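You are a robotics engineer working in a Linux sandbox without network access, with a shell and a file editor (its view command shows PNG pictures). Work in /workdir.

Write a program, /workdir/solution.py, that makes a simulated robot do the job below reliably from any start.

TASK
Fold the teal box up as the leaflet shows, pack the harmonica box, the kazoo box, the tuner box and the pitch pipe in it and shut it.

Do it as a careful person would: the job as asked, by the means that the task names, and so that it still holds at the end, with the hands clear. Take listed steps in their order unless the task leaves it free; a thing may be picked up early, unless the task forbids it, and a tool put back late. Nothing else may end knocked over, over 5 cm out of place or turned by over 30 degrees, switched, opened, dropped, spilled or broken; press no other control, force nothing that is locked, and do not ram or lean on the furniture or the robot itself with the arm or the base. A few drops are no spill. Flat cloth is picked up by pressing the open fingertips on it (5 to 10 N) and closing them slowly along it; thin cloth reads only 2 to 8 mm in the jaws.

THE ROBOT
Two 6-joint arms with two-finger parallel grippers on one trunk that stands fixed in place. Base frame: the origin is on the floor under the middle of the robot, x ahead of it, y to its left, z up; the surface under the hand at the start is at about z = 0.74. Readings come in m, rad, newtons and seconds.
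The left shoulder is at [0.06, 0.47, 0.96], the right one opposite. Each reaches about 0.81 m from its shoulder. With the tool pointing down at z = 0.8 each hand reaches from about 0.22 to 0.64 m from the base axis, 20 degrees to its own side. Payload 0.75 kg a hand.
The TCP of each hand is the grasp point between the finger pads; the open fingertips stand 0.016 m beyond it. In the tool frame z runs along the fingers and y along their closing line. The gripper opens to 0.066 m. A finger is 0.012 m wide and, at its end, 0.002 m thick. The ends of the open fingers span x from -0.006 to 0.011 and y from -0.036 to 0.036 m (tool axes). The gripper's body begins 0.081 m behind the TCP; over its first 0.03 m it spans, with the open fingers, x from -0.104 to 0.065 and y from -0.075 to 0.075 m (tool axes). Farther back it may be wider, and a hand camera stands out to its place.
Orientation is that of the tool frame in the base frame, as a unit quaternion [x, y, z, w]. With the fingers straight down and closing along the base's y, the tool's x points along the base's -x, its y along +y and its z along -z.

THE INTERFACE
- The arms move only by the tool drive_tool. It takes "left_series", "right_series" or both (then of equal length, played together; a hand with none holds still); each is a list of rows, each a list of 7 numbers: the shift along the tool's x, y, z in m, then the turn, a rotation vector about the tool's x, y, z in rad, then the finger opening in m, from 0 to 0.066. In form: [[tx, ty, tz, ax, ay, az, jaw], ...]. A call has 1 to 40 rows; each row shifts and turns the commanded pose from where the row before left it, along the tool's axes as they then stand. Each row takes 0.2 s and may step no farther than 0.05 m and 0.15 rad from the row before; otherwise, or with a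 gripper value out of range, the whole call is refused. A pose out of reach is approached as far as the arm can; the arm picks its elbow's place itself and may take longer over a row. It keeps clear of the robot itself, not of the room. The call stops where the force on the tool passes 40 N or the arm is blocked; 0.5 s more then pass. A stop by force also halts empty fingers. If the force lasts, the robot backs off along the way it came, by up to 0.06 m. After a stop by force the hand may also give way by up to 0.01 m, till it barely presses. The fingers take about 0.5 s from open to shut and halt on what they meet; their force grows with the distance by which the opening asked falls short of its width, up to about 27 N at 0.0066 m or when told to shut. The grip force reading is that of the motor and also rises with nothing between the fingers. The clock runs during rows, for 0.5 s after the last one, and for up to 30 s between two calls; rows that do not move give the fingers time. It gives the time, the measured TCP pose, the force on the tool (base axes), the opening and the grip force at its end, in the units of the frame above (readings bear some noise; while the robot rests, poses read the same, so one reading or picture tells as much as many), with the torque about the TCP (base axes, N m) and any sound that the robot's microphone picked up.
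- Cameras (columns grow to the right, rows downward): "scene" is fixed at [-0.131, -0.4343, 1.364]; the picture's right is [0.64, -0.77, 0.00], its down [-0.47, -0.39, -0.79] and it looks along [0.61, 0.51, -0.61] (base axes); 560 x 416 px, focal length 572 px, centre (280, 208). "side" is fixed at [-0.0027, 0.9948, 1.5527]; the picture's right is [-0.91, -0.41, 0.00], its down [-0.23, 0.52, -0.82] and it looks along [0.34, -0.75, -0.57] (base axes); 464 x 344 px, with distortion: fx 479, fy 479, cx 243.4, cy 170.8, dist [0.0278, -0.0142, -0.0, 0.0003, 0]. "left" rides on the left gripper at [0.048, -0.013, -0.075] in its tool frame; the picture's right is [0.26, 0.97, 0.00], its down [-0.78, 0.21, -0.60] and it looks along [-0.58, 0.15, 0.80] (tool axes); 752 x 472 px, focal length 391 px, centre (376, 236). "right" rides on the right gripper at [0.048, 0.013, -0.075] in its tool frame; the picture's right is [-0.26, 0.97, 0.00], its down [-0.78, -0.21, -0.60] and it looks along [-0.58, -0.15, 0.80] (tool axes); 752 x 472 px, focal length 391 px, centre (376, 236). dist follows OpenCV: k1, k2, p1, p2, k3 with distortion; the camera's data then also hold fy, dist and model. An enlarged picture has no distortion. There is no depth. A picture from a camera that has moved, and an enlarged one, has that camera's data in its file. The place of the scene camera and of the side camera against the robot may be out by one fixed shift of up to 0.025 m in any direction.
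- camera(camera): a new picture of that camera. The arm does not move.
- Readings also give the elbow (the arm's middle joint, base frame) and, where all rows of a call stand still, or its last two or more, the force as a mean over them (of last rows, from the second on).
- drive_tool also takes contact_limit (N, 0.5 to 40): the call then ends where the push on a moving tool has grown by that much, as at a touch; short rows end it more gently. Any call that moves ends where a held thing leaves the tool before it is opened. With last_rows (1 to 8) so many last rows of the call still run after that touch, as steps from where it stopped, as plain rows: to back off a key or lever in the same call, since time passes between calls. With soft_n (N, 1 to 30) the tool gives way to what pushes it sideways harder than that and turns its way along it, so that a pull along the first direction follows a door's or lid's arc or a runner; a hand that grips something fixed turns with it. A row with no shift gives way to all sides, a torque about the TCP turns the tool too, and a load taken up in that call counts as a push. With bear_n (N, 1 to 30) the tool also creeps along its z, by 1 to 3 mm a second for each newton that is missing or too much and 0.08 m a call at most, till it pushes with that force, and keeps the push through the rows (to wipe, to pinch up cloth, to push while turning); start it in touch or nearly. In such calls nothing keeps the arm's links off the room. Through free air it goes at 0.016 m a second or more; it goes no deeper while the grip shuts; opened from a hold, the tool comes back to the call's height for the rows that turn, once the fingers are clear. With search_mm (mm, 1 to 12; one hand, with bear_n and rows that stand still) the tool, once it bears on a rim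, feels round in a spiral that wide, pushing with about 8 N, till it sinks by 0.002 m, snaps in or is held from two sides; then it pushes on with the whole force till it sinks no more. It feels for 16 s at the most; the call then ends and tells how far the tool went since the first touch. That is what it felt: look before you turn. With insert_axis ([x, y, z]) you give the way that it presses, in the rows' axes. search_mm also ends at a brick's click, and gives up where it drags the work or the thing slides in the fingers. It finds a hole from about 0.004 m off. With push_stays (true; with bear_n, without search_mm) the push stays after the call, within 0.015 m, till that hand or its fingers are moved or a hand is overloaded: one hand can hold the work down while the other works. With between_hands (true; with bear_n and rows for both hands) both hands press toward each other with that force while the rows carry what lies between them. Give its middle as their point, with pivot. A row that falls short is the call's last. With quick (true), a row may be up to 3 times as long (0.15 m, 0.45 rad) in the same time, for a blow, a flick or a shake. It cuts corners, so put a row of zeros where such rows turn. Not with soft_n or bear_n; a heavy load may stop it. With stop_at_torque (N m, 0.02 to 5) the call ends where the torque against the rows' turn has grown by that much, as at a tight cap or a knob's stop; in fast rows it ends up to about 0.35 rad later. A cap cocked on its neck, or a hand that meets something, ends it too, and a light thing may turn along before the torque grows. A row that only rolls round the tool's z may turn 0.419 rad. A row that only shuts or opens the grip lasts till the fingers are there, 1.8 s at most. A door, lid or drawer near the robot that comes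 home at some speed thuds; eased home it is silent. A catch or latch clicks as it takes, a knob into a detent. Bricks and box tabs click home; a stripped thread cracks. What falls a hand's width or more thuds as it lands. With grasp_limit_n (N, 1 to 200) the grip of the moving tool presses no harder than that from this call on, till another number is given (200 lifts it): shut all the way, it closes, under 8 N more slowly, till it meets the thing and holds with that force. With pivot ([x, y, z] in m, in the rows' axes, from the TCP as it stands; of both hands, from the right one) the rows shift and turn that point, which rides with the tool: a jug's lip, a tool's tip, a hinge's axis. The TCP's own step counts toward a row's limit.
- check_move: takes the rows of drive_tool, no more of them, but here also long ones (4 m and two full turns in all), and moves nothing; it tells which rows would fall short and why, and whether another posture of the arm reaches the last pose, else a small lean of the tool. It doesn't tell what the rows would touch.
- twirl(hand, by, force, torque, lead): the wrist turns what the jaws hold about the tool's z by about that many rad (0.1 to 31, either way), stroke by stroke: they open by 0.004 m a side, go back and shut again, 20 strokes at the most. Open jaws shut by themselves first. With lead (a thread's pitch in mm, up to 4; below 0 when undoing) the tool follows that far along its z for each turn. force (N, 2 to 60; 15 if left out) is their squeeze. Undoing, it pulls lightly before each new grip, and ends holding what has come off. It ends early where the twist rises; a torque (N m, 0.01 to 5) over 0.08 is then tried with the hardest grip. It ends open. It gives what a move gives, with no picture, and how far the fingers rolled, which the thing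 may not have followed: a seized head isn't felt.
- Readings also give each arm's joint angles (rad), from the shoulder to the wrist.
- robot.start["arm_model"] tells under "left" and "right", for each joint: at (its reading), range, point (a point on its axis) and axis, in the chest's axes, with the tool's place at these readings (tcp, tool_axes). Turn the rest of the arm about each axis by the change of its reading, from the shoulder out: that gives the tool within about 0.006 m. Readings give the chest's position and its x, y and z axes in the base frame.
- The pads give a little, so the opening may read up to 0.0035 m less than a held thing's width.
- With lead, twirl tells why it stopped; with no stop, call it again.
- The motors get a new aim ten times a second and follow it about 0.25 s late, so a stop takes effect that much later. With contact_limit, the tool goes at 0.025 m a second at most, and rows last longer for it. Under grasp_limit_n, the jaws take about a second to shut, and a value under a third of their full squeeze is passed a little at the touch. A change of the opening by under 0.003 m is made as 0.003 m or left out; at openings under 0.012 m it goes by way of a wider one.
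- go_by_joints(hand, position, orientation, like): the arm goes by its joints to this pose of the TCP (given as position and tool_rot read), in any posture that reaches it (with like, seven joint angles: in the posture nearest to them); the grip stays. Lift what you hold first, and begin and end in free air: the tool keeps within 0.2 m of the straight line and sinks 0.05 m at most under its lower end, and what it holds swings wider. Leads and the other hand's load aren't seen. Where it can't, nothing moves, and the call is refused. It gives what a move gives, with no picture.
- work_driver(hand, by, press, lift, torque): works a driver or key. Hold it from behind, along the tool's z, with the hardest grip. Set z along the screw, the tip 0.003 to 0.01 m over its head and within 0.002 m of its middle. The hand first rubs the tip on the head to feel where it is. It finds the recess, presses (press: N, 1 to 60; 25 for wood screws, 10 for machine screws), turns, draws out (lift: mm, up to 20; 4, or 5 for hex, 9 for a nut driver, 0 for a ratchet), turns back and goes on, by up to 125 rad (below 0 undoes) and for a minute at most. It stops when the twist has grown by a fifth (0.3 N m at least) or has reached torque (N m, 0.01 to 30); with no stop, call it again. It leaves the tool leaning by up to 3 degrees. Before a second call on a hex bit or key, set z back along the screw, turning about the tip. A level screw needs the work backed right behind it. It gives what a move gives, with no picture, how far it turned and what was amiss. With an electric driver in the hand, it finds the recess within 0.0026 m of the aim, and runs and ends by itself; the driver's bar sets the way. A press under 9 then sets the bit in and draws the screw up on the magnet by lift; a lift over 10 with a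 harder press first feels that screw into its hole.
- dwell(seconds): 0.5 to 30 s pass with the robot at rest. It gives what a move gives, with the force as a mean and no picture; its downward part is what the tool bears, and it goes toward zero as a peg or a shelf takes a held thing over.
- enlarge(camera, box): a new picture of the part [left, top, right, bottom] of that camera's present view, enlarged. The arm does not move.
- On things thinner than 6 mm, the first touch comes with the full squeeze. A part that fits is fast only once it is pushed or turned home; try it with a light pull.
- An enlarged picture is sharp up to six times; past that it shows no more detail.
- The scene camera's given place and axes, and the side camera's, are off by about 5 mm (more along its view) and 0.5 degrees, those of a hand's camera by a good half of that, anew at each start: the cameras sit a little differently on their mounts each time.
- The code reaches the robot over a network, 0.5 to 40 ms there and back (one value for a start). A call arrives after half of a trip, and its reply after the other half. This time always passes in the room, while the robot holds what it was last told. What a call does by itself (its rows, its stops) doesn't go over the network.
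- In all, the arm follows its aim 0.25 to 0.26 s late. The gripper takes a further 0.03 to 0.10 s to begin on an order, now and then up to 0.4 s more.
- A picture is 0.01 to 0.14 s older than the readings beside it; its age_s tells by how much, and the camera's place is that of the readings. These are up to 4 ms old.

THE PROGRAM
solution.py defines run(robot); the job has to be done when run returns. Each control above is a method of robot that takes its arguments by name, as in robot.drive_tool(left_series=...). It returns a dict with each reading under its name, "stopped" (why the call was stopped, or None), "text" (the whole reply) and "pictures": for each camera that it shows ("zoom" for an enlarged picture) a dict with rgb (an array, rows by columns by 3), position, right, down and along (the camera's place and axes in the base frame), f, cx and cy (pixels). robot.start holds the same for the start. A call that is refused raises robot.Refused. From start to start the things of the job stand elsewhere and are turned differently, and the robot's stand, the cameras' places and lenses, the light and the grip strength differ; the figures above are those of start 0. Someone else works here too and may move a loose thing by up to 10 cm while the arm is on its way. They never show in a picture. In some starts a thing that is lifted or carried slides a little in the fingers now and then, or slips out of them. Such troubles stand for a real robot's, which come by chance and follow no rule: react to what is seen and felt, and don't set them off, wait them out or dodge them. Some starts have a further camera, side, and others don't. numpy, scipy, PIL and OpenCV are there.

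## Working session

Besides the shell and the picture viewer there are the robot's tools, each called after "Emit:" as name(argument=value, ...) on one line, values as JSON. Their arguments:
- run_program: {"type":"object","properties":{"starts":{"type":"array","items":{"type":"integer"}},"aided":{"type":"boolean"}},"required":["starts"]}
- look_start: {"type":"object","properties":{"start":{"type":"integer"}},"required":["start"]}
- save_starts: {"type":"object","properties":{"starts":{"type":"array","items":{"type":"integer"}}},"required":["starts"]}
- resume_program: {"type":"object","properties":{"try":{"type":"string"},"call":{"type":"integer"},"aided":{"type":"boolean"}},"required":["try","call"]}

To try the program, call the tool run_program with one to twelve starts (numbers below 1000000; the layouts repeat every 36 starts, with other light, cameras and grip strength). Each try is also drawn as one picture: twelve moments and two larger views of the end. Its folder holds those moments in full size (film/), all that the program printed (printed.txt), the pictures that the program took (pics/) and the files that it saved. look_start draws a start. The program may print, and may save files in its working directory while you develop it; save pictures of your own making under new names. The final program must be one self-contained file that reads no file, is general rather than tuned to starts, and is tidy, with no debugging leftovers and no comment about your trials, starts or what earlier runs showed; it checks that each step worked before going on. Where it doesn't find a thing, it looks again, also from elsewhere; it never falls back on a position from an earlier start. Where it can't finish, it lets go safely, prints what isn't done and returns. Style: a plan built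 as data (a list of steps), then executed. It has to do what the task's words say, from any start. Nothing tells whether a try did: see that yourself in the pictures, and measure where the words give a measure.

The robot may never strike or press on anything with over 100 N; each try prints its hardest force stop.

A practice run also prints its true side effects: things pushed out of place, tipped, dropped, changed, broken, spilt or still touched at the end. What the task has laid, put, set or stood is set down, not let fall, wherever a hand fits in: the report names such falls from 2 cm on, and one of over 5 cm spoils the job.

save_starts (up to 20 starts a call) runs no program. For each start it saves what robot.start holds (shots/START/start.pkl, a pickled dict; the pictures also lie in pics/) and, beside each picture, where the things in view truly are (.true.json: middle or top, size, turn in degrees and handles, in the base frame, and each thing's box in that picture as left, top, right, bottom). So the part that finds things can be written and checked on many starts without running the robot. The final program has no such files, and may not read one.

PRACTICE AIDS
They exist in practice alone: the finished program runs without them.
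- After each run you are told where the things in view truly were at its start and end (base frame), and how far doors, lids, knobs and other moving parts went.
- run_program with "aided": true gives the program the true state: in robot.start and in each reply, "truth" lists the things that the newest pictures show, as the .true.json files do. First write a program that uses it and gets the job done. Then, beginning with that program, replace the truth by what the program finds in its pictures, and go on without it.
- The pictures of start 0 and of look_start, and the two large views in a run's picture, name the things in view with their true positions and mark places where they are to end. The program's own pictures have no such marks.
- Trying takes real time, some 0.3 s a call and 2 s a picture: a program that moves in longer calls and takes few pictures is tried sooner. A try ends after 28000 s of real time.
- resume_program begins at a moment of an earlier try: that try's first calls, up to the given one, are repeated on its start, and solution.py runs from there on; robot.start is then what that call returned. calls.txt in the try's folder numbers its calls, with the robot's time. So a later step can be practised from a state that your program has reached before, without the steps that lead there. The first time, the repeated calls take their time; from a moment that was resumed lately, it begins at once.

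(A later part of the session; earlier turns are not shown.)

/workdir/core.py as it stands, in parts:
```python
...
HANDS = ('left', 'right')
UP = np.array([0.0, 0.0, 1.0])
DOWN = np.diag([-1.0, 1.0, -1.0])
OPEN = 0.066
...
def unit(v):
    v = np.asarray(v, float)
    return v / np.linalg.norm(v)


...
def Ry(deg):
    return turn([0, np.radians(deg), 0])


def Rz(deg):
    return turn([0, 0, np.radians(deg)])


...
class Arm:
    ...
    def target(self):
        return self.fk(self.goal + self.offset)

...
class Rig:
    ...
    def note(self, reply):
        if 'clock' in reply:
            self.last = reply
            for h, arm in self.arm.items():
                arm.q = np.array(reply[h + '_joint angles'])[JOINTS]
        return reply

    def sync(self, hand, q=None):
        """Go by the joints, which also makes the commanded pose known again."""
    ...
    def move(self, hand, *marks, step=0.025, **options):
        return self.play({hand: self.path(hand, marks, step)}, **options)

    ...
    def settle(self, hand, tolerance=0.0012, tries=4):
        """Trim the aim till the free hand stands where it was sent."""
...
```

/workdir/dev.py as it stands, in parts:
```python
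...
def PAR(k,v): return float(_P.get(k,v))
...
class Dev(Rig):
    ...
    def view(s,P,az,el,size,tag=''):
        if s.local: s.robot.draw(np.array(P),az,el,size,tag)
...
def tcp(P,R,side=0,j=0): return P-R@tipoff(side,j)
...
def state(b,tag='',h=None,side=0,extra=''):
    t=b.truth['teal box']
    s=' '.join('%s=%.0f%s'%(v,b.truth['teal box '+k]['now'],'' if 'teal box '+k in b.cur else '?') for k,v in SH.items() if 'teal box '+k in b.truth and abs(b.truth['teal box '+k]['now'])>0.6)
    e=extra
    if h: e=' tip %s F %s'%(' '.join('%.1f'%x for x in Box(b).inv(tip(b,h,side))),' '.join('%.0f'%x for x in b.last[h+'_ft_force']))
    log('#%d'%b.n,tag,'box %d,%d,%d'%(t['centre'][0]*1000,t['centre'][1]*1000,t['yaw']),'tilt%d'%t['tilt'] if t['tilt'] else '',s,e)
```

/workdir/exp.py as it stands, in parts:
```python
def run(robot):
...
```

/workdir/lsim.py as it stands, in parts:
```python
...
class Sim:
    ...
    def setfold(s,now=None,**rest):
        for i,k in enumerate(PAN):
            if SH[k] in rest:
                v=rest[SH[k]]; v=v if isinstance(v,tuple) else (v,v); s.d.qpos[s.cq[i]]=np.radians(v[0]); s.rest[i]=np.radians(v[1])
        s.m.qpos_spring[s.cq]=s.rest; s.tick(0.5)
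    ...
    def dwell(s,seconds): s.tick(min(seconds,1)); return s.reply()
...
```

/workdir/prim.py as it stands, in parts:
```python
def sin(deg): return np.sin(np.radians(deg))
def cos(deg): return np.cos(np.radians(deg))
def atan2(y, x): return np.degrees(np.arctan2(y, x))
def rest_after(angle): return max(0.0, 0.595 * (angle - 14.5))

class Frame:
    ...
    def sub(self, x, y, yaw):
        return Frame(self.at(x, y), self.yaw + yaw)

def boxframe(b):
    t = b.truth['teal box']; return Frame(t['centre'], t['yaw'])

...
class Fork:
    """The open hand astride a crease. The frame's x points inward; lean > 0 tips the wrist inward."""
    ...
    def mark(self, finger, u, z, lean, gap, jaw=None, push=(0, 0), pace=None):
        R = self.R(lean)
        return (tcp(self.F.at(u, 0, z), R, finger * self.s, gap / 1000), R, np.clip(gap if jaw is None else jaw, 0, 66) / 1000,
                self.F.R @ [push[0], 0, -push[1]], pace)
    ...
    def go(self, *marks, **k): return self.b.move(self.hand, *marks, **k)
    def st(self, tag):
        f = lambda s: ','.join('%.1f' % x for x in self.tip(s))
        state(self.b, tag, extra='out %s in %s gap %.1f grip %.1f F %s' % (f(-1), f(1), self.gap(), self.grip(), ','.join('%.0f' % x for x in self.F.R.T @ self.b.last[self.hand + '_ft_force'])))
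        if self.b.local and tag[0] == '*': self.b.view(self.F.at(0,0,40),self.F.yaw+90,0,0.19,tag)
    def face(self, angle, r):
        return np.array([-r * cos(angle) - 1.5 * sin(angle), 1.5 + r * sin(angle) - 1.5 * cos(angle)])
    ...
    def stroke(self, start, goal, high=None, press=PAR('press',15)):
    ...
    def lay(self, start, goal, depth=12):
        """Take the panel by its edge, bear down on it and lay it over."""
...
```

```bash
cd /workdir && cat dev.py prim.py exp.py mk.sh last.sh
```

```text
import pickle,os
_P=dict(kv.split('=') for kv in os.environ.get('PAR','').split())
def PAR(k,v): return float(_P.get(k,v))
LOG=open('log.txt','w')
def log(*a):
    print(*[np.round(x,4) if isinstance(x,(np.ndarray,float)) else x for x in a],file=LOG); LOG.flush()
CAL2={'left':[-0.4,-1.9,7.1,-4.8,-13.9,-34.4],'right':[-15.6,-10.9,9.9,54.5,-13.2,-9.8]}
class Dev(Rig):
    def __init__(s,robot):
        s.truth={}; s.n=-1; s.hist={}
        Rig.__init__(s,robot)
        s.local=getattr(robot,'local',False) is True
        if not s.local:
            for h in HANDS: s.arm[h].offset=np.array(CAL2[h])/1000
    def note(s,r):
        s.n+=1
        for t in r.get('truth',[]): s.truth[t['name']]=t
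        s.cur={t['name'] for t in r.get('truth',[])}
        if r['stopped']: log('STOP',r['stopped'])
        elif 'clock' in r and not r['text'].strip().split('\n')[-1].startswith(('chest','stops so far')): log('TEXT',r['text'].strip().split('\n')[-1])
        return Rig.note(s,r)
    def cam(s,c,box=None):
        r=s.note(s.robot.enlarge(camera=c,box=[float(x) for x in box]) if box is not None else s.robot.camera(camera=c))
        return r['pictures']['zoom' if box is not None else c]
    def view(s,P,az,el,size,tag=''):
        if s.local: s.robot.draw(np.array(P),az,el,size,tag)
    def zoom(s,P,size,cam='scene'):
        if s.local: return
        c=s.robot.start['pictures'][cam]; d=np.array(P)-c['position']; z=d@c['along']
        u=c['cx']+c['f']*(d@c['right'])/z; v=c['cy']+c['f']*(d@c['down'])/z; w=size*c['f']/z/2
        H,W=c['rgb'].shape[:2]; h=w*H/W; u=np.clip(u,w,W-w); v=np.clip(v,h,H-h)
        return s.cam(cam,[u-w,v-h,u+w,v+h])
class Box:
    def __init__(s,b):
        t=b.truth['teal box']; s.p=np.array([t['centre'][0],t['centre'][1],0.74]); s.R=Rz(t['yaw'])
    def P(s,x,y,z): return s.p+s.R@np.array([x,y,z])/1000
    def inv(s,p): return s.R.T@(p-s.p)*1000
def tipoff(side,j): return np.array([0.002,side*j/2,0.016])
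def tcp(P,R,side=0,j=0): return P-R@tipoff(side,j)
def tip(b,h,side=0):
    p,R=b.arm[h].pose(); return p+R@tipoff(side,b.last[h+'_finger_gap'])
SH={'left side':'LS','right side':'RS','front wall':'FW','back wall':'BW','left front ear':'LF','right front ear':'RF','left back ear':'LB','right back ear':'RB','wall top':'WT','inner wall':'IW','lid':'LID','lid flap':'FL','left lid wing':'LW','right lid wing':'RW'}
def state(b,tag='',h=None,side=0,extra=''):
    t=b.truth['teal box']
    s=' '.join('%s=%.0f%s'%(v,b.truth['teal box '+k]['now'],'' if 'teal box '+k in b.cur else '?') for k,v in SH.items() if 'teal box '+k in b.truth and abs(b.truth['teal box '+k]['now'])>0.6)
    e=extra
    if h: e=' tip %s F %s'%(' '.join('%.1f'%x for x in Box(b).inv(tip(b,h,side))),' '.join('%.0f'%x for x in b.last[h+'_ft_force']))
    log('#%d'%b.n,tag,'box %d,%d,%d'%(t['centre'][0]*1000,t['centre'][1]*1000,t['yaw']),'tilt%d'%t['tilt'] if t['tilt'] else '',s,e)
def sin(deg): return np.sin(np.radians(deg))
def cos(deg): return np.cos(np.radians(deg))
def atan2(y, x): return np.degrees(np.arctan2(y, x))
def rest_after(angle): return max(0.0, 0.595 * (angle - 14.5))

class Frame:
    """A place on the table; coordinates in it are in mm."""
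    def __init__(self, p, yaw):
        self.p, self.yaw, self.R = np.array([p[0], p[1], 0.74]), yaw, Rz(yaw)
    def at(self, x, y, z=0):
        return self.p + self.R @ np.array([x, y, z]) / 1000
    def local(self, p):
        return self.R.T @ (p - self.p) * 1000
    def sub(self, x, y, yaw):
        return Frame(self.at(x, y), self.yaw + yaw)

def boxframe(b):
    t = b.truth['teal box']; return Frame(t['centre'], t['yaw'])

TAPER = 0.079
class Fork:
    """The open hand astride a crease. The frame's x points inward; lean > 0 tips the wrist inward."""
    def __init__(self, b, hand, frame, flip, length=48.5):
        self.b, self.hand, self.F, self.s, self.L = b, hand, frame, flip, length
    def R(self, lean):
        return self.F.R @ Ry(lean) @ Rz(-90 * self.s) @ DOWN
    def mark(self, finger, u, z, lean, gap, jaw=None, push=(0, 0), pace=None):
        R = self.R(lean)
        return (tcp(self.F.at(u, 0, z), R, finger * self.s, gap / 1000), R, np.clip(gap if jaw is None else jaw, 0, 66) / 1000,
                self.F.R @ [push[0], 0, -push[1]], pace)
    def gap(self): return self.b.last[self.hand + '_finger_gap'] * 1000
    def grip(self): return self.b.last[self.hand + '_grip_force']
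    def tip(self, finger): return self.F.local(tip(self.b, self.hand, finger * self.s))[[0, 2]]
    def go(self, *marks, **k): return self.b.move(self.hand, *marks, **k)
    def st(self, tag):
        f = lambda s: ','.join('%.1f' % x for x in self.tip(s))
        state(self.b, tag, extra='out %s in %s gap %.1f grip %.1f F %s' % (f(-1), f(1), self.gap(), self.grip(), ','.join('%.0f' % x for x in self.F.R.T @ self.b.last[self.hand + '_ft_force'])))
        if self.b.local and tag[0] == '*': self.b.view(self.F.at(0,0,40),self.F.yaw+90,0,0.19,tag)
    def face(self, angle, r):
        return np.array([-r * cos(angle) - 1.5 * sin(angle), 1.5 + r * sin(angle) - 1.5 * cos(angle)])
    def span(self, u, angle, lean):
        """Opening at which the outer finger touches the panel, the inner one standing at u."""
        d = self.face(angle, np.linspace(0, self.L, 100)) - [[u], [3.5]]
        depth, width = np.array([sin(lean), cos(lean)]) @ d, np.array([-cos(lean), sin(lean)]) @ d
        return (width - TAPER * depth)[depth >= min(0, depth[-1])].max()
    def lean_for(self, u, angle, depth):
        d = self.face(angle, self.L) - [u, 3.5]
        return atan2(d[1], -d[0]) - np.degrees(np.arcsin(min(1, depth / np.hypot(*d))))
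    def stand(self, u, lean, gap, press, high=None):
        up = [] if high is None else [self.mark(1, u, high, lean, gap)]
        self.go(*up, self.mark(1, u, 11, lean, gap)); self.b.settle(self.hand)
        self.go(self.mark(1, u, 3.5, lean, gap, pace=0.004), self.mark(1, u, 3.5, lean, gap, push=(0, press)))
    def stroke(self, start, goal, high=None, press=PAR('press',15)):
        edge = self.face(start, self.L); depth = max(edge[1] - 3.5, -1)
        lean0 = np.interp(start, [2, 12], [-2.6, 0])
        self.stand(61 + edge[0], lean0, 66, press, high); self.st('stand')
        u = self.tip(1)[0]
        g = self.span(u, start, lean0)
        self.go(*[self.mark(1, u, 3.5, lean0, max(j, g), j, (2, press)) for j in (62.9, g - 3, g - 6.1, g - 6.1)], grasp_limit_n=np.interp(start, [3, 12, 30], [10, 7, PAR('sq',6)])); self.st('touch')
        self.F = self.F.sub(self.tip(1)[0] - u, 0, 0)
        angles = np.r_[np.arange(start, start + 4, 1 if start < 5 else 4), np.arange(start + 4, goal, 4), goal]
        leans = np.array([self.lean_for(u, a, depth) for a in angles])
        leans -= (leans[0] - lean0) * np.clip(1 - (angles - start) / 30, 0, 1)
        way = [(a, l, self.span(u, a, l)) for a, l in zip(angles, leans) if l <= 42.01 and a < l + 86]
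        way = way[:1 + np.argmax([w[1] for w in way]) + 3] if len(way) == len(angles) else [w for w, a in zip(way, angles) if w[0] == a]
        self.go(*[self.mark(1, u, 3.5, l, g, g - np.interp(a, [70, 110], [8, 3]), (2, press + 0.1 * l)) for a, l, g in way])
        self.st('*fold %.0f' % way[-1][0])
        rest = rest_after(way[-1][0]); back = [w for w in way[::-2] if w[0] >= rest - 8]; u = self.tip(1)[0]
        self.go(*[self.mark(1, u, 3.5, l, min(66, g + 2), None, (0, np.interp(a, [rest, rest + 20], [4, press]))) for a, l, g in back],
                self.mark(1, u, 11, back[-1][1], min(66, back[-1][2] + 4)))
        self.st('rest')
        return rest
    def lay(self, start, goal, depth=12):
        """Take the panel by its edge, bear down on it and lay it over."""
        r, edge = self.L - depth, self.face(start, self.L)
        def on(angle, lean, gap, jaw, push): return self.mark(-1, *self.face(angle, r), lean, gap, jaw, push)
        lean = max(-10, start - 86)
        self.go(self.mark(0, edge[0] + 3, self.L + 14, lean, 36), self.mark(0, self.face(start, r)[0] + 1.5, self.face(start, r)[1], lean, 30)); self.b.settle(self.hand)
        self.go(on(start, lean, 3, 0, (0, 0)), on(start, lean, 3, 0, (0, 0)), grasp_limit_n=200); self.st('*grip')
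        def load(a): return (np.interp(a, [75, 100], [1, 4]), np.interp(a, [70, 95], [5, 15]))
        self.go(*[on(a, max(lean, a - 84), 2, 0, load(a)) for a in np.linspace(start, 126, 14)]); self.st('*swung')
        def slant(a): return min(42, np.degrees(np.arcsin(np.clip((self.face(a, r)[1] - 7) / 30, 0, 1))))
        self.go(*[on(126, 42, g, g, (5, 17)) for g in np.arange(6, 31, 4)]); self.st('*open')
        self.go(*[on(a, slant(a), 30, 30, (np.interp(a, [126, 160], [5, 2]), 17)) for a in np.linspace(126, goal, 10)]); self.st('*laid')
        rest = rest_after(goal)
        self.go(*[on(a, min(slant(a), max(0, a - 100)), 30, 30, (2, 17 * (a - rest) / (goal - rest))) for a in np.linspace(goal, rest, 10)], self.mark(0, 0, self.L + 14, 0, 30)); self.st('*rest')
        return rest
def run(robot):
    b=Dev(robot)
    for h in HANDS: b.sync(h)
    A=lambda:Fork(b,'left',boxframe(b).sub(-96.5,0,0),1)
    now=lambda:b.truth['teal box left side']['now']
    A().stroke(0,33,high=70)
    for k in range(5):
        A().stroke(now(),125)
        if now()>56: break
    A().lay(now(),150)
    A().lay(now(),165)
    b.move('left',(b.arm['left'].target()[0]+[0,0,0.06],None,0.066))
    b.move('left',([0.35,0.2,0.95],DOWN,0.066))
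    b.zoom(boxframe(b).at(-96,0,30),0.3)
    b.note(robot.dwell(seconds=30)); A().st('30s')
cat core.py dev.py prim.py exp.py > solution.py
OMP_NUM_THREADS=1 OPENBLAS_NUM_THREADS=1 python3 lsim.py ${1:-2} ${2:-0}
d=$(ls -d runs/* | tail -1); echo $d; cat $d/log.txt; tail -5 $d/printed.txt | cut -c1-300
python3 mont.py tmp/m.png ${1:-3} ${2:-0.8} $(ls $d/pics/*.png | grep -v '/000_')
```

View /workdir/start0/pics/000_scene.png

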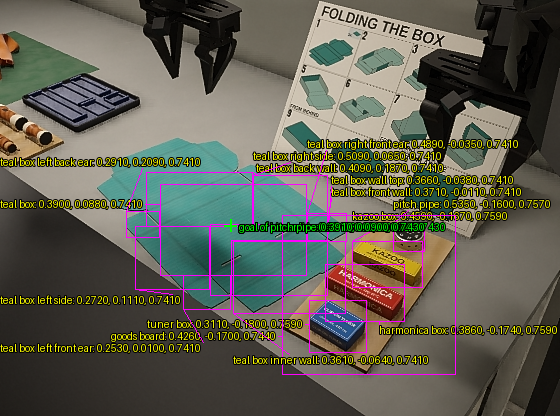

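```bash
cd /workdir && ls tmp | head -80; ls runs; ls pics; cat vis0.py
```

```text
l.png
log.txt
m.png
rec.pkl
002_start0
003_start0
004_start0
005_start0
006_start2
007_start2
008_start2
009_start2
010_start2
011_start2
012_start2
013_start2
014_start2
015_start2
016_start2
017_start2
018_start2
019_start2
020_start2
020_start38
021_start2
import numpy as np,cv2
from scipy.optimize import least_squares
from scipy.ndimage import map_coordinates
from scipy.spatial.transform import Rotation as Rot
HALF=np.array([(0,-178.3),(35.3,-178.3),(38.3,-181.3),(68.3,-181.3),(71.3,-178.3),(91,-178.3),(94,-128),(94,-126),(98.5,-126),(98.5,-82),(97.2,-77),(97.2,-75),(100.3,-75),(100.3,-133.2),(132.7,-133.2),(143,-113.3),(143,-74),(145,-74),(145,74),(143,74),(143,108.2),(132.7,128.2),(100.3,128.2),(100.3,74),(96.7,74),(96.7,124.5),(93,124.5),(93,131),(100,133.5),(108,138.5),(115.5,146),(123,157),(131,173.5),(132,177),(132,245.5),(93.3,261),(93.3,267.5),(87.3,267.5),(75.5,307.3),(0,307.3)])/1000
OUT=np.vstack([HALF,(HALF*[-1,1])[::-1]])
SLOTS=[np.array([(s*35.3,-67.7),(s*71.8,-67.7),(s*71.8,-72.7),(s*35.3,-72.7)])/1000 for s in(1,-1)]
S=4000;X0,Y0=-0.35,-0.4
def _sdf():
    m=np.zeros((int(0.95*S),int(0.7*S)),np.uint8)
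    f=lambda p:np.round((p-[X0,Y0])*S*16).astype(np.int32)
    cv2.fillPoly(m,[f(OUT)],1,shift=4)
    cv2.fillPoly(m,[f(s) for s in SLOTS],0,shift=4)
    return (cv2.distanceTransform(1-m,cv2.DIST_L2,5)-cv2.distanceTransform(m,cv2.DIST_L2,5))/S
SDF=_sdf()
def sdf(xy): return map_coordinates(SDF,[(xy[:,1]-Y0)*S,(xy[:,0]-X0)*S],order=1,mode='nearest')
def tealness(rgb):
    im=cv2.GaussianBlur(rgb.astype(np.float32),(0,0),0.7)
    R,G,B=im[...,0],im[...,1],im[...,2]
    t=np.minimum(G,B*1.15)-R
    return t,t/(G+12),im.max(2)
def edges(rgb,hand=True):
    t,r,v=tealness(rgb)
    m=((r>0.25)&(t>14)).astype(np.uint8)
    top=cv2.dilate(t*m,np.ones((7,7)))
    soft=t/np.maximum(top,14)
    m2=((soft>0.5)&(cv2.dilate(m,np.ones((3,3)))>0)&(r>0.12)).astype(np.uint8)
    dark=cv2.morphologyEx(((v<60)&(m==0)).astype(np.uint8),cv2.MORPH_OPEN,np.ones((13,13) if hand else (5,5)))
    bad=cv2.dilate(dark,np.ones((25,25) if hand else (7,7)))>0
    P=[]
    for ax in (0,1):
        a=(slice(None,-1),slice(None)) if ax==0 else (slice(None),slice(None,-1)); b=(slice(1,None),slice(None)) if ax==0 else (slice(None),slice(1,None))
        e=(m2[a]!=m2[b])&~bad[a]&(np.abs(soft[a]-soft[b])>0.12)
        y,x=np.nonzero(e); f=np.clip((0.5-soft[a][e])/(soft[b][e]-soft[a][e]),0,1)
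        P.append(np.stack([x+0.5+(f if ax==1 else 0),y+0.5+(f if ax==0 else 0)],1))
    return np.vstack(P)
def camR(c): return Rot.from_matrix(np.column_stack([c['right'],c['down'],c['along']])).as_matrix()
def fitcam(c,rgb,bp,bR,hand=True):
    uv=edges(rgb,hand); d=np.column_stack([(uv-[c['cx'],c['cy']])/c['f'],np.ones(len(uv))])
    C0=bR.T@(np.array(c['position'])-bp); R0=bR.T@camR(c)
    def res(x):
        R=Rot.from_rotvec(x[3:]).as_matrix()@R0; C=C0+x[:3]
        w=d@R.T; s=(0.003-C[2])/np.minimum(w[:,2],-0.05)
        return np.r_[sdf(C[:2]+w[:,:2]*s[:,None])*c['f']/s, x[:3]/0.01, x[3:]/0.05]
    x=np.zeros(6)
    for sc in (20,6,2,0.8):
        o=least_squares(res,x,loss='cauchy',f_scale=sc,x_scale=[.01]*3+[.03]*3,diff_step=None); x=o.x
    r=res(x)[:-6]; cov=np.linalg.inv(o.jac.T@o.jac)
    return bp+bR@(C0+x[:3]), bR@Rot.from_rotvec(x[3:]).as_matrix()@R0, r, np.sqrt(np.diag(cov)),uv
```

```bash
cd /workdir && python3 - <<'E'
s=open('prim.py').read()
i=s.index('    def lay(')
s=s[:i]+'''    def lay(self, start, goal, depth=PAR('depth',10), most=PAR('most',22)):
        """Take the panel by its edge, bear down on it and lay it over."""
        r, edge = self.L - depth, self.face(start, self.L)
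        lean0 = max(-10, start - 86)
        def lean(a): return np.clip(a - 84, lean0, 42)
        def on(a, push): return self.mark(-1, *self.face(a, r), lean(a), 2 + depth * max(0, sin(a - 86 - lean(a))), 0, push)
        def load(a): return (np.interp(a, [75, 100, 130, 160], [1, 4, 4, 2]), np.interp(a, [70, 95, 125, 145], [5, 15, 17, most]))
        self.go(self.mark(0, edge[0] + 3, self.L + 14, lean0, 36), self.mark(0, self.face(start, r)[0] + 1.5, self.face(start, r)[1], lean0, 30)); self.b.settle(self.hand)
        self.go(on(start, (0, 0)), on(start, (0, 0)), grasp_limit_n=200); self.st('*grip')
        self.go(*[on(a, load(a)) for a in np.linspace(start, 130, 14)]); self.st('*swung')
        self.go(*[on(a, load(a)) for a in np.linspace(130, goal, 8)], grasp_limit_n=PAR('soft',7)); self.st('*laid')
        rest = rest_after(goal)
        def ease(a): return np.array(load(a)) * np.interp(a, [rest, rest + 25, goal], [0.2, 0.65, 0.8]) * [0, 1]
        self.go(*[on(a, ease(a)) for a in np.linspace(goal, rest, 14)], grasp_limit_n=PAR('back',12)); self.st('*back')
        self.go(self.mark(0, *self.face(rest, r), lean(rest), 36), self.mark(0, 0, self.L + 14, 0, 36)); self.st('*rest')
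        return rest
'''
open('prim.py','w').write(s)
open('exp.py','w').write('''def run(robot):
    b=Dev(robot)
    for h in HANDS: b.sync(h)
    A=lambda:Fork(b,'left',boxframe(b).sub(-96.5,0,0),1)
    now=lambda:b.truth['teal box left side']['now']
    if b.local: robot.setfold(LS=60); b.note(robot.dwell(seconds=1)); A().go(A().mark(0,0,90,0,40))
    else:
        A().stroke(0,33,high=70)
        for k in range(5):
            A().stroke(now(),125)
            if now()>56: break
    A().lay(now(),150)
    A().lay(now(),165)
    b.move('left',(b.arm['left'].target()[0]+[0,0,0.06],None,0.066))
''')
E
sh mk.sh
```

```text
#7 *grip box 397,104,19  LS=68 out -18.7,37.2 in -15.1,37.8 gap 3.7 grip 22.0 F 1,-10,-5
#8 *swung box 398,106,19  LS=132 out 24.5,30.8 in 26.2,29.2 gap 2.3 grip 22.0 F -13,17,25
#9 *laid box 398,106,19  LS=141 LF=-3 LB=-3 out 28.5,26.6 in 41.6,14.6 gap 17.8 grip 7.0 F -12,17,30
#10 *back box 397,106,19  LS=82 out -7.8,39.4 in -5.0,39.6 gap 2.7 grip 12.0 F 3,-13,-5
#11 *rest box 397,106,19  LS=76 out -16.7,62.6 in 19.3,62.6 gap 36.0 grip 0.0 F -0,-2,-9
#17 *grip box 396,105,19  LS=78 out -10.5,39.4 in -8.2,39.8 gap 2.4 grip 22.0 F -0,0,-8
#18 *swung box 397,106,19  LS=133 out 25.0,30.2 in 26.8,28.6 gap 2.4 grip 22.0 F -13,17,24
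STOP force 40
#19 *laid box 397,106,19  LS=133 out 25.0,30.1 in 33.1,22.2 gap 11.4 grip 7.0 F -0,-1,1
STOP force 44
#20 *back box 399,106,19  LS=131 out 26.0,30.9 in 27.7,29.2 gap 2.4 grip 12.0 F -2,1,2
#21 *rest box 421,114,20  LS=76 out -14.3,55.4 in 21.7,56.5 gap 36.0 grip 0.0 F 3,-13,-7
sim 34s real 7s
```

```bash
cd /workdir && python3 - <<'E'
s=open('prim.py').read()
i=s.index('    def lay(')
s=s[:i]+'''    def lay(self, start, goal, depth=PAR('depth',9), most=PAR('most',20)):
        """Take the panel by its edge, bear down on it and lay it over."""
        r, edge = self.L - depth, self.face(start, self.L)
        lean0 = max(-10, start - 86)
        def lean(a): return np.clip(a - 84, lean0, np.interp(a, [150, 170], [42, 20]))
        def on(a, push, gap=2): return self.mark(-1, *self.face(a, r), lean(a), gap, gap if gap > 2 else 0, push)
        def load(a): return (np.interp(a, [75, 100, 130, 160], [1, 4, 4, 2]), np.interp(a, [70, 95, 125, 145], [5, 14, 15, most]))
        self.go(self.mark(0, edge[0] + 3, self.L + 14, lean0, 36), self.mark(0, self.face(start, r)[0] + 1.5, self.face(start, r)[1], lean0, 30)); self.b.settle(self.hand)
        self.go(on(start, (0, 0)), on(start, (0, 0)), grasp_limit_n=200); self.st('*grip')
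        self.go(*[on(a, load(a)) for a in np.linspace(start, 132, 14)]); self.st('*swung')
        self.go(*[on(a, load(a), np.interp(a, [132, 138], [6, 15])) for a in np.linspace(132, goal, 10)]); self.st('*laid')
        rest = rest_after(goal)
        def ease(a): return np.array(load(a)) * np.interp(a, [rest, rest + 25, goal], [0.2, 0.65, 0.8]) * [0, 1]
        self.go(*[on(a, ease(a), 15) for a in np.linspace(goal, 134, 5)], on(132, ease(132)), on(132, ease(132))); self.st('*again')
        self.go(*[on(a, ease(a)) for a in np.linspace(132, rest, 12)]); self.st('*back')
        self.go(self.mark(0, *self.face(rest, r), lean(rest), 36), self.mark(0, 0, self.L + 14, 0, 36)); self.st('*rest')
        return rest
'''
open('prim.py','w').write(s)
E
sh mk.sh
```

```text
#7 *grip box 397,105,19  LS=67 out -19.4,37.8 in -15.7,38.4 gap 3.7 grip 22.0 F 1,-10,-6
#8 *swung box 398,106,19  LS=132 out 25.7,31.6 in 27.5,30.0 gap 2.4 grip 22.0 F -13,17,24
STOP force 40
#9 *laid box 398,106,19  LS=130 out 23.9,32.7 in 33.4,23.4 gap 13.3 grip 5.2 F -1,1,2
STOP force 41
#10 *again box 398,106,19  LS=130 out 23.9,32.5 in 33.5,23.2 gap 13.4 grip 5.6 F -1,1,3
#11 *back box 401,105,19  LS=84 out -3.2,40.5 in -0.9,40.7 gap 2.3 grip 22.0 F 1,-9,3
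#12 *rest box 401,105,19  LS=76 out -12.1,55.4 in 23.9,56.5 gap 36.0 grip 0.0 F -0,-1,-9
#18 *grip box 400,104,18  LS=77 out -10.6,39.3 in -8.2,39.7 gap 2.4 grip 22.0 F -0,-1,-10
#19 *swung box 401,106,18  LS=133 out 25.6,29.6 in 27.5,28.1 gap 2.4 grip 22.0 F -14,18,22
STOP force 41
#20 *laid box 401,106,18  LS=129 out 23.2,31.4 in 35.3,20.3 gap 16.5 grip 5.9 F -2,2,2
STOP force 44
#21 *again box 402,106,18  LS=130 out 24.1,30.9 in 38.1,23.0 gap 16.2 grip 4.7 F -0,-1,3
#22 *back box 408,105,18  LS=89 out 5.2,38.5 in 7.5,38.4 gap 2.4 grip 22.0 F 3,-12,-0
#23 *rest box 408,105,18  LS=77 out -10.9,55.4 in 25.1,56.4 gap 36.0 grip 0.0 F 3,-13,-7
sim 37s real 8s
```

Emit:
run_program(starts=[2], aided=true)

```text
start 2: the program ran to its end; ended at 101 s after 88 calls; force stops 0; side effects: none; picture: runs/022_start2/film.png
truly, at the start (base frame, m): teal box middle [0.399, 0.106, 0.741], turned 19.0 degrees; harmonica box middle [0.383, -0.19, 0.759], turned -88.0 degrees; teal box inside top [0.398, 0.107, 0.743], turned 19.0 degrees; kazoo box middle [0.456, -0.186, 0.759], turned -85.0 degrees; tuner box middle [0.309, -0.195, 0.759], turned -91.0 degrees; pitch pipe middle [0.533, -0.181, 0.757], turned -86.0 degrees; goods board middle [0.423, -0.188, 0.744], turned -86.0 degrees; teal box left side middle [0.285, 0.066, 0.741], turned to 0.0 degrees (shut 90.0, open 0.0); teal box left front ear middle [0.318, -0.031, 0.741], turned to -0.0 degrees (shut 90.0, open 0.0); teal box left back ear middle [0.252, 0.161, 0.741], turned to 0.0 degrees (shut 90.0, open 0.0); teal box inner wall middle [0.449, -0.041, 0.741], turned to -0.0 degrees (shut 90.0, open 0.0); teal box front wall middle [0.432, 0.01, 0.741], turned to -0.0 degrees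 (shut 90.0, open 0.0); teal box wall top middle [0.441, -0.016, 0.741], turned to -0.0 degrees (shut 90.0, open 0.0); teal box back wall middle [0.366, 0.201, 0.741], turned to -0.0 degrees (shut 90.0, open 0.0); teal box left lid wing middle [0.229, 0.258, 0.741], turned to 0.0 degrees (shut 90.0, open 0.0); teal box lid middle [0.334, 0.291, 0.741], turned to 0.0 degrees (shut 90.0, open 0.0)
truly, at the end (base frame, m): teal box middle [0.391, 0.094, 0.742], turned 18.0 degrees; harmonica box middle [0.383, -0.19, 0.759], turned -88.0 degrees; teal box inside top [0.39, 0.095, 0.743], turned 18.0 degrees; kazoo box middle [0.456, -0.186, 0.759], turned -85.0 degrees; tuner box middle [0.309, -0.195, 0.759], turned -91.0 degrees; pitch pipe middle [0.533, -0.181, 0.757], turned -86.0 degrees; teal box left side middle [0.297, 0.064, 0.766], turned to 85.7 degrees (shut 90.0, open 0.0); teal box left back ear middle [0.262, 0.157, 0.765], turned to -10.4 degrees (shut 90.0, open 0.0); teal box left front ear middle [0.323, -0.035, 0.765], turned to -10.2 degrees (shut 90.0, open 0.0); teal box back wall middle [0.36, 0.19, 0.742], turned to -0.1 degrees (shut 90.0, open 0.0); teal box front wall middle [0.422, -0.002, 0.742], turned to 0.2 degrees (shut 90.0, open 0.0); teal box wall top middle [0.43, -0.028, 0.742], turned to -0.0 degrees (shut 90.0, open 0.0); teal box inner wall middle [0.438, -0.054, 0.742], turned to -0.0 degrees (shut 90.0, open 0.0); teal box left lid wing middle [0.225, 0.25, 0.742], turned to 0.0 degrees (shut 90.0, open 0.0); teal box lid middle [0.331, 0.281, 0.741], turned to 0.1 degrees (shut 90.0, open 0.0); teal box right side middle [0.506, 0.13, 0.742], turned to 0.2 degrees (shut 90.0, open 0.0)
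truly, parts that move: teal box left side turns from 90 (shut) to 0 (open) degrees: 0 at the start, 0 to 147.2 on the way, 85.7 at the end; teal box left front ear turns from 90 (shut) to 0 (open) degrees: -0 at the start, -23.8 to -0 on the way, -10.2 at the end; teal box left back ear turns from 90 (shut) to 0 (open) degrees: 0 at the start, -24 to 0.1 on the way, -10.4 at the end; teal box inner wall turns from 90 (shut) to 0 (open) degrees: -0 at the start, -0 to -0 on the way, -0 at the end; teal box front wall turns from 90 (shut) to 0 (open) degrees: -0 at the start, -0 to 0.5 on the way, 0.2 at the end; teal box wall top turns from 90 (shut) to 0 (open) degrees: -0 at the start, -0 to -0 on the way, -0 at the end; teal box back wall turns from 90 (shut) to 0 (open) degrees: -0 at the start, -0.6 to 0.3 on the way, -0.1 at the end; teal box left lid wing turns from 90 (shut) to 0 (open) degrees: 0 at the start, 0 to 0 on the way, 0 at the end
```

```bash
cd /workdir && d=$(ls -d runs/* | tail -1); echo $d; tail -32 $d/log.txt
```

```text
runs/022_start2
#8 stand box 399,106,19   out -53.2,0.9 in 12.8,3.8 gap 66.0 grip 0.0 F -3,11,22
#9 touch box 395,103,19   out -52.4,0.8 in 8.1,3.5 gap 60.5 grip 8.5 F -5,11,23
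#10 *fold 33 box 395,103,19  LS=33 out -40.1,25.8 in 12.4,2.9 gap 57.3 grip 8.6 F -5,13,26
#11 rest box 395,104,19  LS=10 out -52.3,10.1 in 13.0,9.5 gap 65.3 grip 0.2 F 3,-13,-8
#13 stand box 395,104,19  LS=10 out -52.6,1.7 in 12.4,2.6 gap 65.0 grip 0.0 F -2,4,25
#14 touch box 395,104,19  LS=11 out -46.5,3.0 in 12.5,3.7 gap 59.0 grip 5.9 F -3,8,23
#15 *fold 58 box 395,104,19  LS=60 out -28.5,36.2 in 12.6,3.6 gap 52.5 grip 6.1 F -8,20,30
#16 rest box 397,104,19  LS=27 out -51.0,18.2 in 12.6,11.3 gap 64.0 grip 0.1 F 4,-11,-8
#19 stand box 397,104,19  LS=27 out -46.4,3.6 in 17.1,3.8 gap 63.5 grip 0.0 F -3,11,21
#20 touch box 397,104,19  LS=27 out -42.0,2.4 in 17.0,2.6 gap 59.0 grip 4.5 F -3,9,21
#21 *fold 83 box 397,104,19  LS=93 out -13.0,29.0 in 17.8,3.0 gap 40.3 grip 0.1 F -6,10,27
#22 rest box 398,104,19  LS=44 out -43.8,15.5 in 18.8,8.8 gap 63.0 grip 0.1 F 4,-14,-8
#25 stand box 398,104,19  LS=44 out -41.1,3.1 in 24.7,3.4 gap 65.8 grip 0.0 F -1,8,23
#26 touch box 398,104,19  LS=54 out -26.2,3.0 in 24.8,3.4 gap 51.0 grip 1.4 F -3,11,22
#27 *fold 125 box 398,104,19  LS=128 LF=-1 LB=-1 out 7.4,12.8 in 19.1,3.1 gap 15.2 grip 0.2 F -9,17,30
#28 rest box 399,103,19  LS=69 LF=-1 LB=-1 out -33.1,20.0 in 19.8,9.2 gap 54.0 grip 0.1 F 3,-12,-8
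#31 *grip box 394,100,19  LS=79 LF=-1 LB=-1 out -14.5,40.0 in -12.5,40.3 gap 2.0 grip 23.0 F 2,-14,-0
#32 *swung box 394,101,18  LS=139 LF=-4 LB=-4 out 24.0,26.6 in 26.2,24.6 gap 3.0 grip 23.0 F -9,11,21
#33 *laid box 395,100,18  LS=147 LF=-21 LB=-21 out 23.9,20.7 in 36.5,9.3 gap 17.0 grip 11.3 F -13,18,29
#34 *again box 399,101,18  LS=133 LF=-8 LB=-8 out 22.0,26.2 in 23.5,24.9 gap 2.0 grip 22.7 F 8,-16,-1
#35 *back box 393,99,18 tilt1 LS=86 LF=-8 LB=-8 out -10.0,38.1 in -8.0,38.2 gap 2.0 grip 22.8 F 3,-15,-6
#36 *rest box 393,100,18  LS=83 LF=-8 LB=-8 out -17.9,65.6 in 18.1,65.6 gap 36.0 grip 0.1 F 1,-1,-7
#39 *grip box 392,96,18 tilt1 LS=87 LF=-8 LB=-8 out -4.4,44.3 in -2.4,44.4 gap 2.0 grip 22.5 F -2,13,2
#40 *swung box 392,97,18  LS=141 LF=-10 LB=-10 out 27.2,26.2 in 29.6,24.1 gap 3.2 grip 23.0 F -8,6,17
#41 *laid box 402,98,19  LS=147 LF=-24 LB=-24 out 33.3,18.5 in 49.1,11.0 gap 17.5 grip 6.1 F 1,-4,18
#42 *again box 405,102,19  LS=131 LF=-10 LB=-10 out 27.8,20.5 in 29.3,19.2 gap 2.0 grip 23.1 F 11,-17,-1
#43 *back box 391,94,18 tilt3 LS=92 LF=-10 LB=-10 out -2.0,39.5 in -0.0,39.3 gap 2.0 grip 23.0 F 5,-16,-7
#44 *rest box 391,94,18  LS=86 LF=-10 LB=-10 out -17.9,63.9 in 18.1,63.8 gap 36.0 grip 0.1 F 3,-14,-6
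```

```bash
cd /workdir
cat >> prim.py <<'E'

class Sweep:
    """The open hand at a corner: one finger holds the card down, the other takes the ear round.
    Coordinates start at the foot of the ear's crease, x across the box, y along the side."""
    LEAN = 4.0
    def __init__(self, b, hand, frame, sx, sy, side, flip):
        self.b, self.hand, self.F, self.sx, self.sy, self.side, self.s = b, hand, frame, sx, sy, side, flip
    def at(self, p, z): return self.F.at(self.sx * (96.5 - p[0]), self.sy * (73.3 - p[1]), z)
    def local(self, p):
        x, y, z = self.F.local(p); return np.array([96.5 - self.sx * x, 73.3 - self.sy * y, z])
    def lean(self, gap): return np.degrees(np.arcsin(4.0 / gap))
    def mark(self, anchor, other, z=3.5, press=0, pace=None):
        d = anchor - other; gap = np.hypot(*d); lean = self.lean(gap)
        R = self.F.R @ Rz(atan2(-self.sy * d[1], -self.sx * d[0])) @ Ry(lean) @ Rz(-90 * self.s) @ DOWN
        return tcp(self.at(anchor, z), R, self.s, gap / 1000), R, min(OPEN, gap / 1000), -press * UP, pace
    def behind(self, anchor, angle, r, clear=0):
        """Where the working fingertip stands when the finger touches the ear at this angle."""
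        along, on = np.array([sin(angle), -cos(angle)]), np.array([cos(angle), sin(angle)])
        tip = r * along - 10 * on
        for _ in range(8):
            to = unit(anchor - tip); across = np.array([-to[1], to[0]]); slope = np.tan(np.radians(self.lean(np.hypot(*(anchor - tip)))))
            reach = max((to @ on) * (h * slope - back) + abs(across @ on) * (5 + 0.32 * h) + (h + 6) * cos(self.side) * on[0]
                        for h, back in ((0, 0), (0, 1.5), (42, 3.3), (42, 19.5)))
            tip = 0.5 * tip + 0.5 * (r * along - (reach + 1.5 + clear) * on)
        return tip
    def st(self, tag):
        f = lambda s: ','.join('%.1f' % x for x in self.local(tip(self.b, self.hand, s * self.s)))
        state(self.b, tag, extra='W %s A %s gap %.1f grip %.1f F %s' % (f(-1), f(1), self.b.last[self.hand + '_finger_gap'] * 1000, self.b.last[self.hand + '_grip_force'], ','.join('%.0f' % x for x in self.F.R.T @ self.b.last[self.hand + '_ft_force'])))
        if self.b.local and tag[0] == '*': self.b.view(self.at([30, -10], 20), self.F.yaw + 90, 50, 0.19, tag)
    def go(self, *marks, **k): return self.b.move(self.hand, *marks, **k)
    def stroke(self, anchor, start, goal, r, high=None, press=PAR('epress', 14)):
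        anchor = np.array(anchor, float)
        first = self.behind(anchor, start, r, 9)
        first = anchor + (first - anchor) * min(1, 66 / np.hypot(*(first - anchor)))
        self.go(*([] if high is None else [self.mark(anchor, first, high)]), self.mark(anchor, first, 11)); self.b.settle(self.hand)
        self.go(self.mark(anchor, first, pace=0.004), self.mark(anchor, first, press=press), grasp_limit_n=200); self.st('*stand')
        angles = np.linspace(start, goal, int((goal - start) / 4) + 2)
        self.go(*[self.mark(anchor, self.behind(anchor, a, r), press=press) for a in angles]); self.st('*round')
        back = [a for a in angles[::-2] if a > rest_after(goal) - 10]
        last = self.behind(anchor, back[-1], r, 4)
        self.go(*[self.mark(anchor, self.behind(anchor, a, r), press=press) for a in back], self.mark(anchor, last, press=press), self.mark(anchor, last, 11)); self.st('*rest')
E
cat > exp.py <<'E'
def run(robot):
    b=Dev(robot)
    for h in HANDS: b.sync(h)
    now=lambda n:b.truth['teal box '+n]['now']
    if b.local: robot.setfold(LS=83,RS=83,LF=-9,RF=-9,LB=-9,RB=-9); b.note(robot.dwell(seconds=1))
    for sx,n in ((-1,'left'),(1,'right')):
        E=lambda:Sweep(b,'left',boxframe(b),sx,-1,now(n+' side'),-sx)
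        E().stroke((47,-18),now(n+' front ear'),55,32,high=70)
        E().stroke((65,-28),now(n+' front ear'),PAR('ear',145),38)
        b.move('left',(b.arm['left'].target()[0]+[0,0,0.07],)); E().st('*up')
E
BOX="(0.42,0.26,0)" sh mk.sh
```

```text
#6 *stand box 419,259,0  LS=83 RS=83 LF=-9 RF=-9 LB=-9 RB=-9 W -19.1,-27.3,7.1 A 46.0,-18.3,3.2 gap 65.8 grip 0.0 F -0,1,24
#7 *round box 416,258,0  LS=94 RS=83 LF=25 RF=-9 LB=-9 RB=-9 W 9.4,-33.8,7.8 A 40.2,-20.0,3.3 gap 34.1 grip 0.0 F -12,8,24
#8 *rest box 419,260,0  LS=83 RS=83 LF=9 RF=-9 LB=-9 RB=-9 W -4.2,-33.6,13.8 A 43.9,-17.6,9.6 gap 50.9 grip 0.0 F 6,-6,-9
#11 *stand box 420,260,0  LS=84 RS=83 LF=9 RF=-9 LB=-9 RB=-9 W 1.3,-38.3,7.1 A 66.2,-27.9,3.3 gap 65.8 grip 0.0 F -7,6,23
#12 *round box 473,287,-10  LS=90 RS=83 LF=42 RF=-9 LB=-9 RB=-9 W 35.1,17.0,7.2 A 62.0,-29.6,3.3 gap 54.0 grip 0.0 F 7,-9,2
#13 *rest box 475,289,-11  LS=83 RS=83 FW=-1 LF=28 RF=-9 LB=-9 RB=-9 W 27.2,-34.6,13.5 A 61.4,-28.8,9.6 gap 34.8 grip 0.0 F 6,-6,-9
#14 *up box 475,289,-11  LS=83 RS=83 FW=-1 LF=28 RF=-9 LB=-9 RB=-9 W 1.8,-85.6,85.3 A 34.2,-73.4,81.6 gap 34.8 grip 0.0 F 1,-1,-9
#18 *stand box 475,289,-11  LS=83 RS=83 LF=28 RF=-9 LB=-9 RB=-9 W -17.3,-27.7,7.1 A 47.6,-18.2,3.2 gap 65.7 grip 0.0 F -4,2,22
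#19 *round box 476,289,-11  LS=83 RS=95 LF=28 RF=28 LB=-9 RB=-9 W 15.5,-32.9,7.8 A 46.6,-18.8,3.4 gap 34.4 grip 0.0 F 19,-7,3
#20 *rest box 472,291,-11  LS=83 RS=83 FW=-1 LF=28 RF=8 LB=-9 RB=-9 W -1.6,-34.7,16.0 A 46.6,-18.7,11.9 gap 50.9 grip 0.0 F 3,-1,-10
#23 *stand box 472,292,-11  LS=83 RS=83 LF=28 RF=8 LB=-9 RB=-9 WT=1 W -1.4,-37.1,7.5 A 63.5,-27.0,3.3 gap 65.9 grip 0.0 F -15,6,24
#24 *round box 431,319,-13  LS=83 RS=102 FW=-1 LF=28 RF=3 LB=-9 RB=-9 WT=1 W 39.8,13.8,7.0 A 68.0,-33.5,3.3 gap 55.2 grip 0.0 F -16,4,24
#25 *rest box 429,324,-11  LS=83 RS=83 FW=-2 LF=28 RF=16 LB=-9 RB=-9 WT=1 IW=1 W 30.3,-32.5,13.7 A 64.9,-27.2,9.8 gap 35.2 grip 0.0 F 2,-1,-10
#26 *up box 429,324,-11  LS=83 RS=83 FW=-2 LF=28 RF=16 LB=-9 RB=-9 WT=1 IW=1 W -20.4,-56.2,87.1 A 14.2,-50.8,82.9 gap 35.2 grip 0.0 F 2,-1,-9
sim 64s real 12s
```

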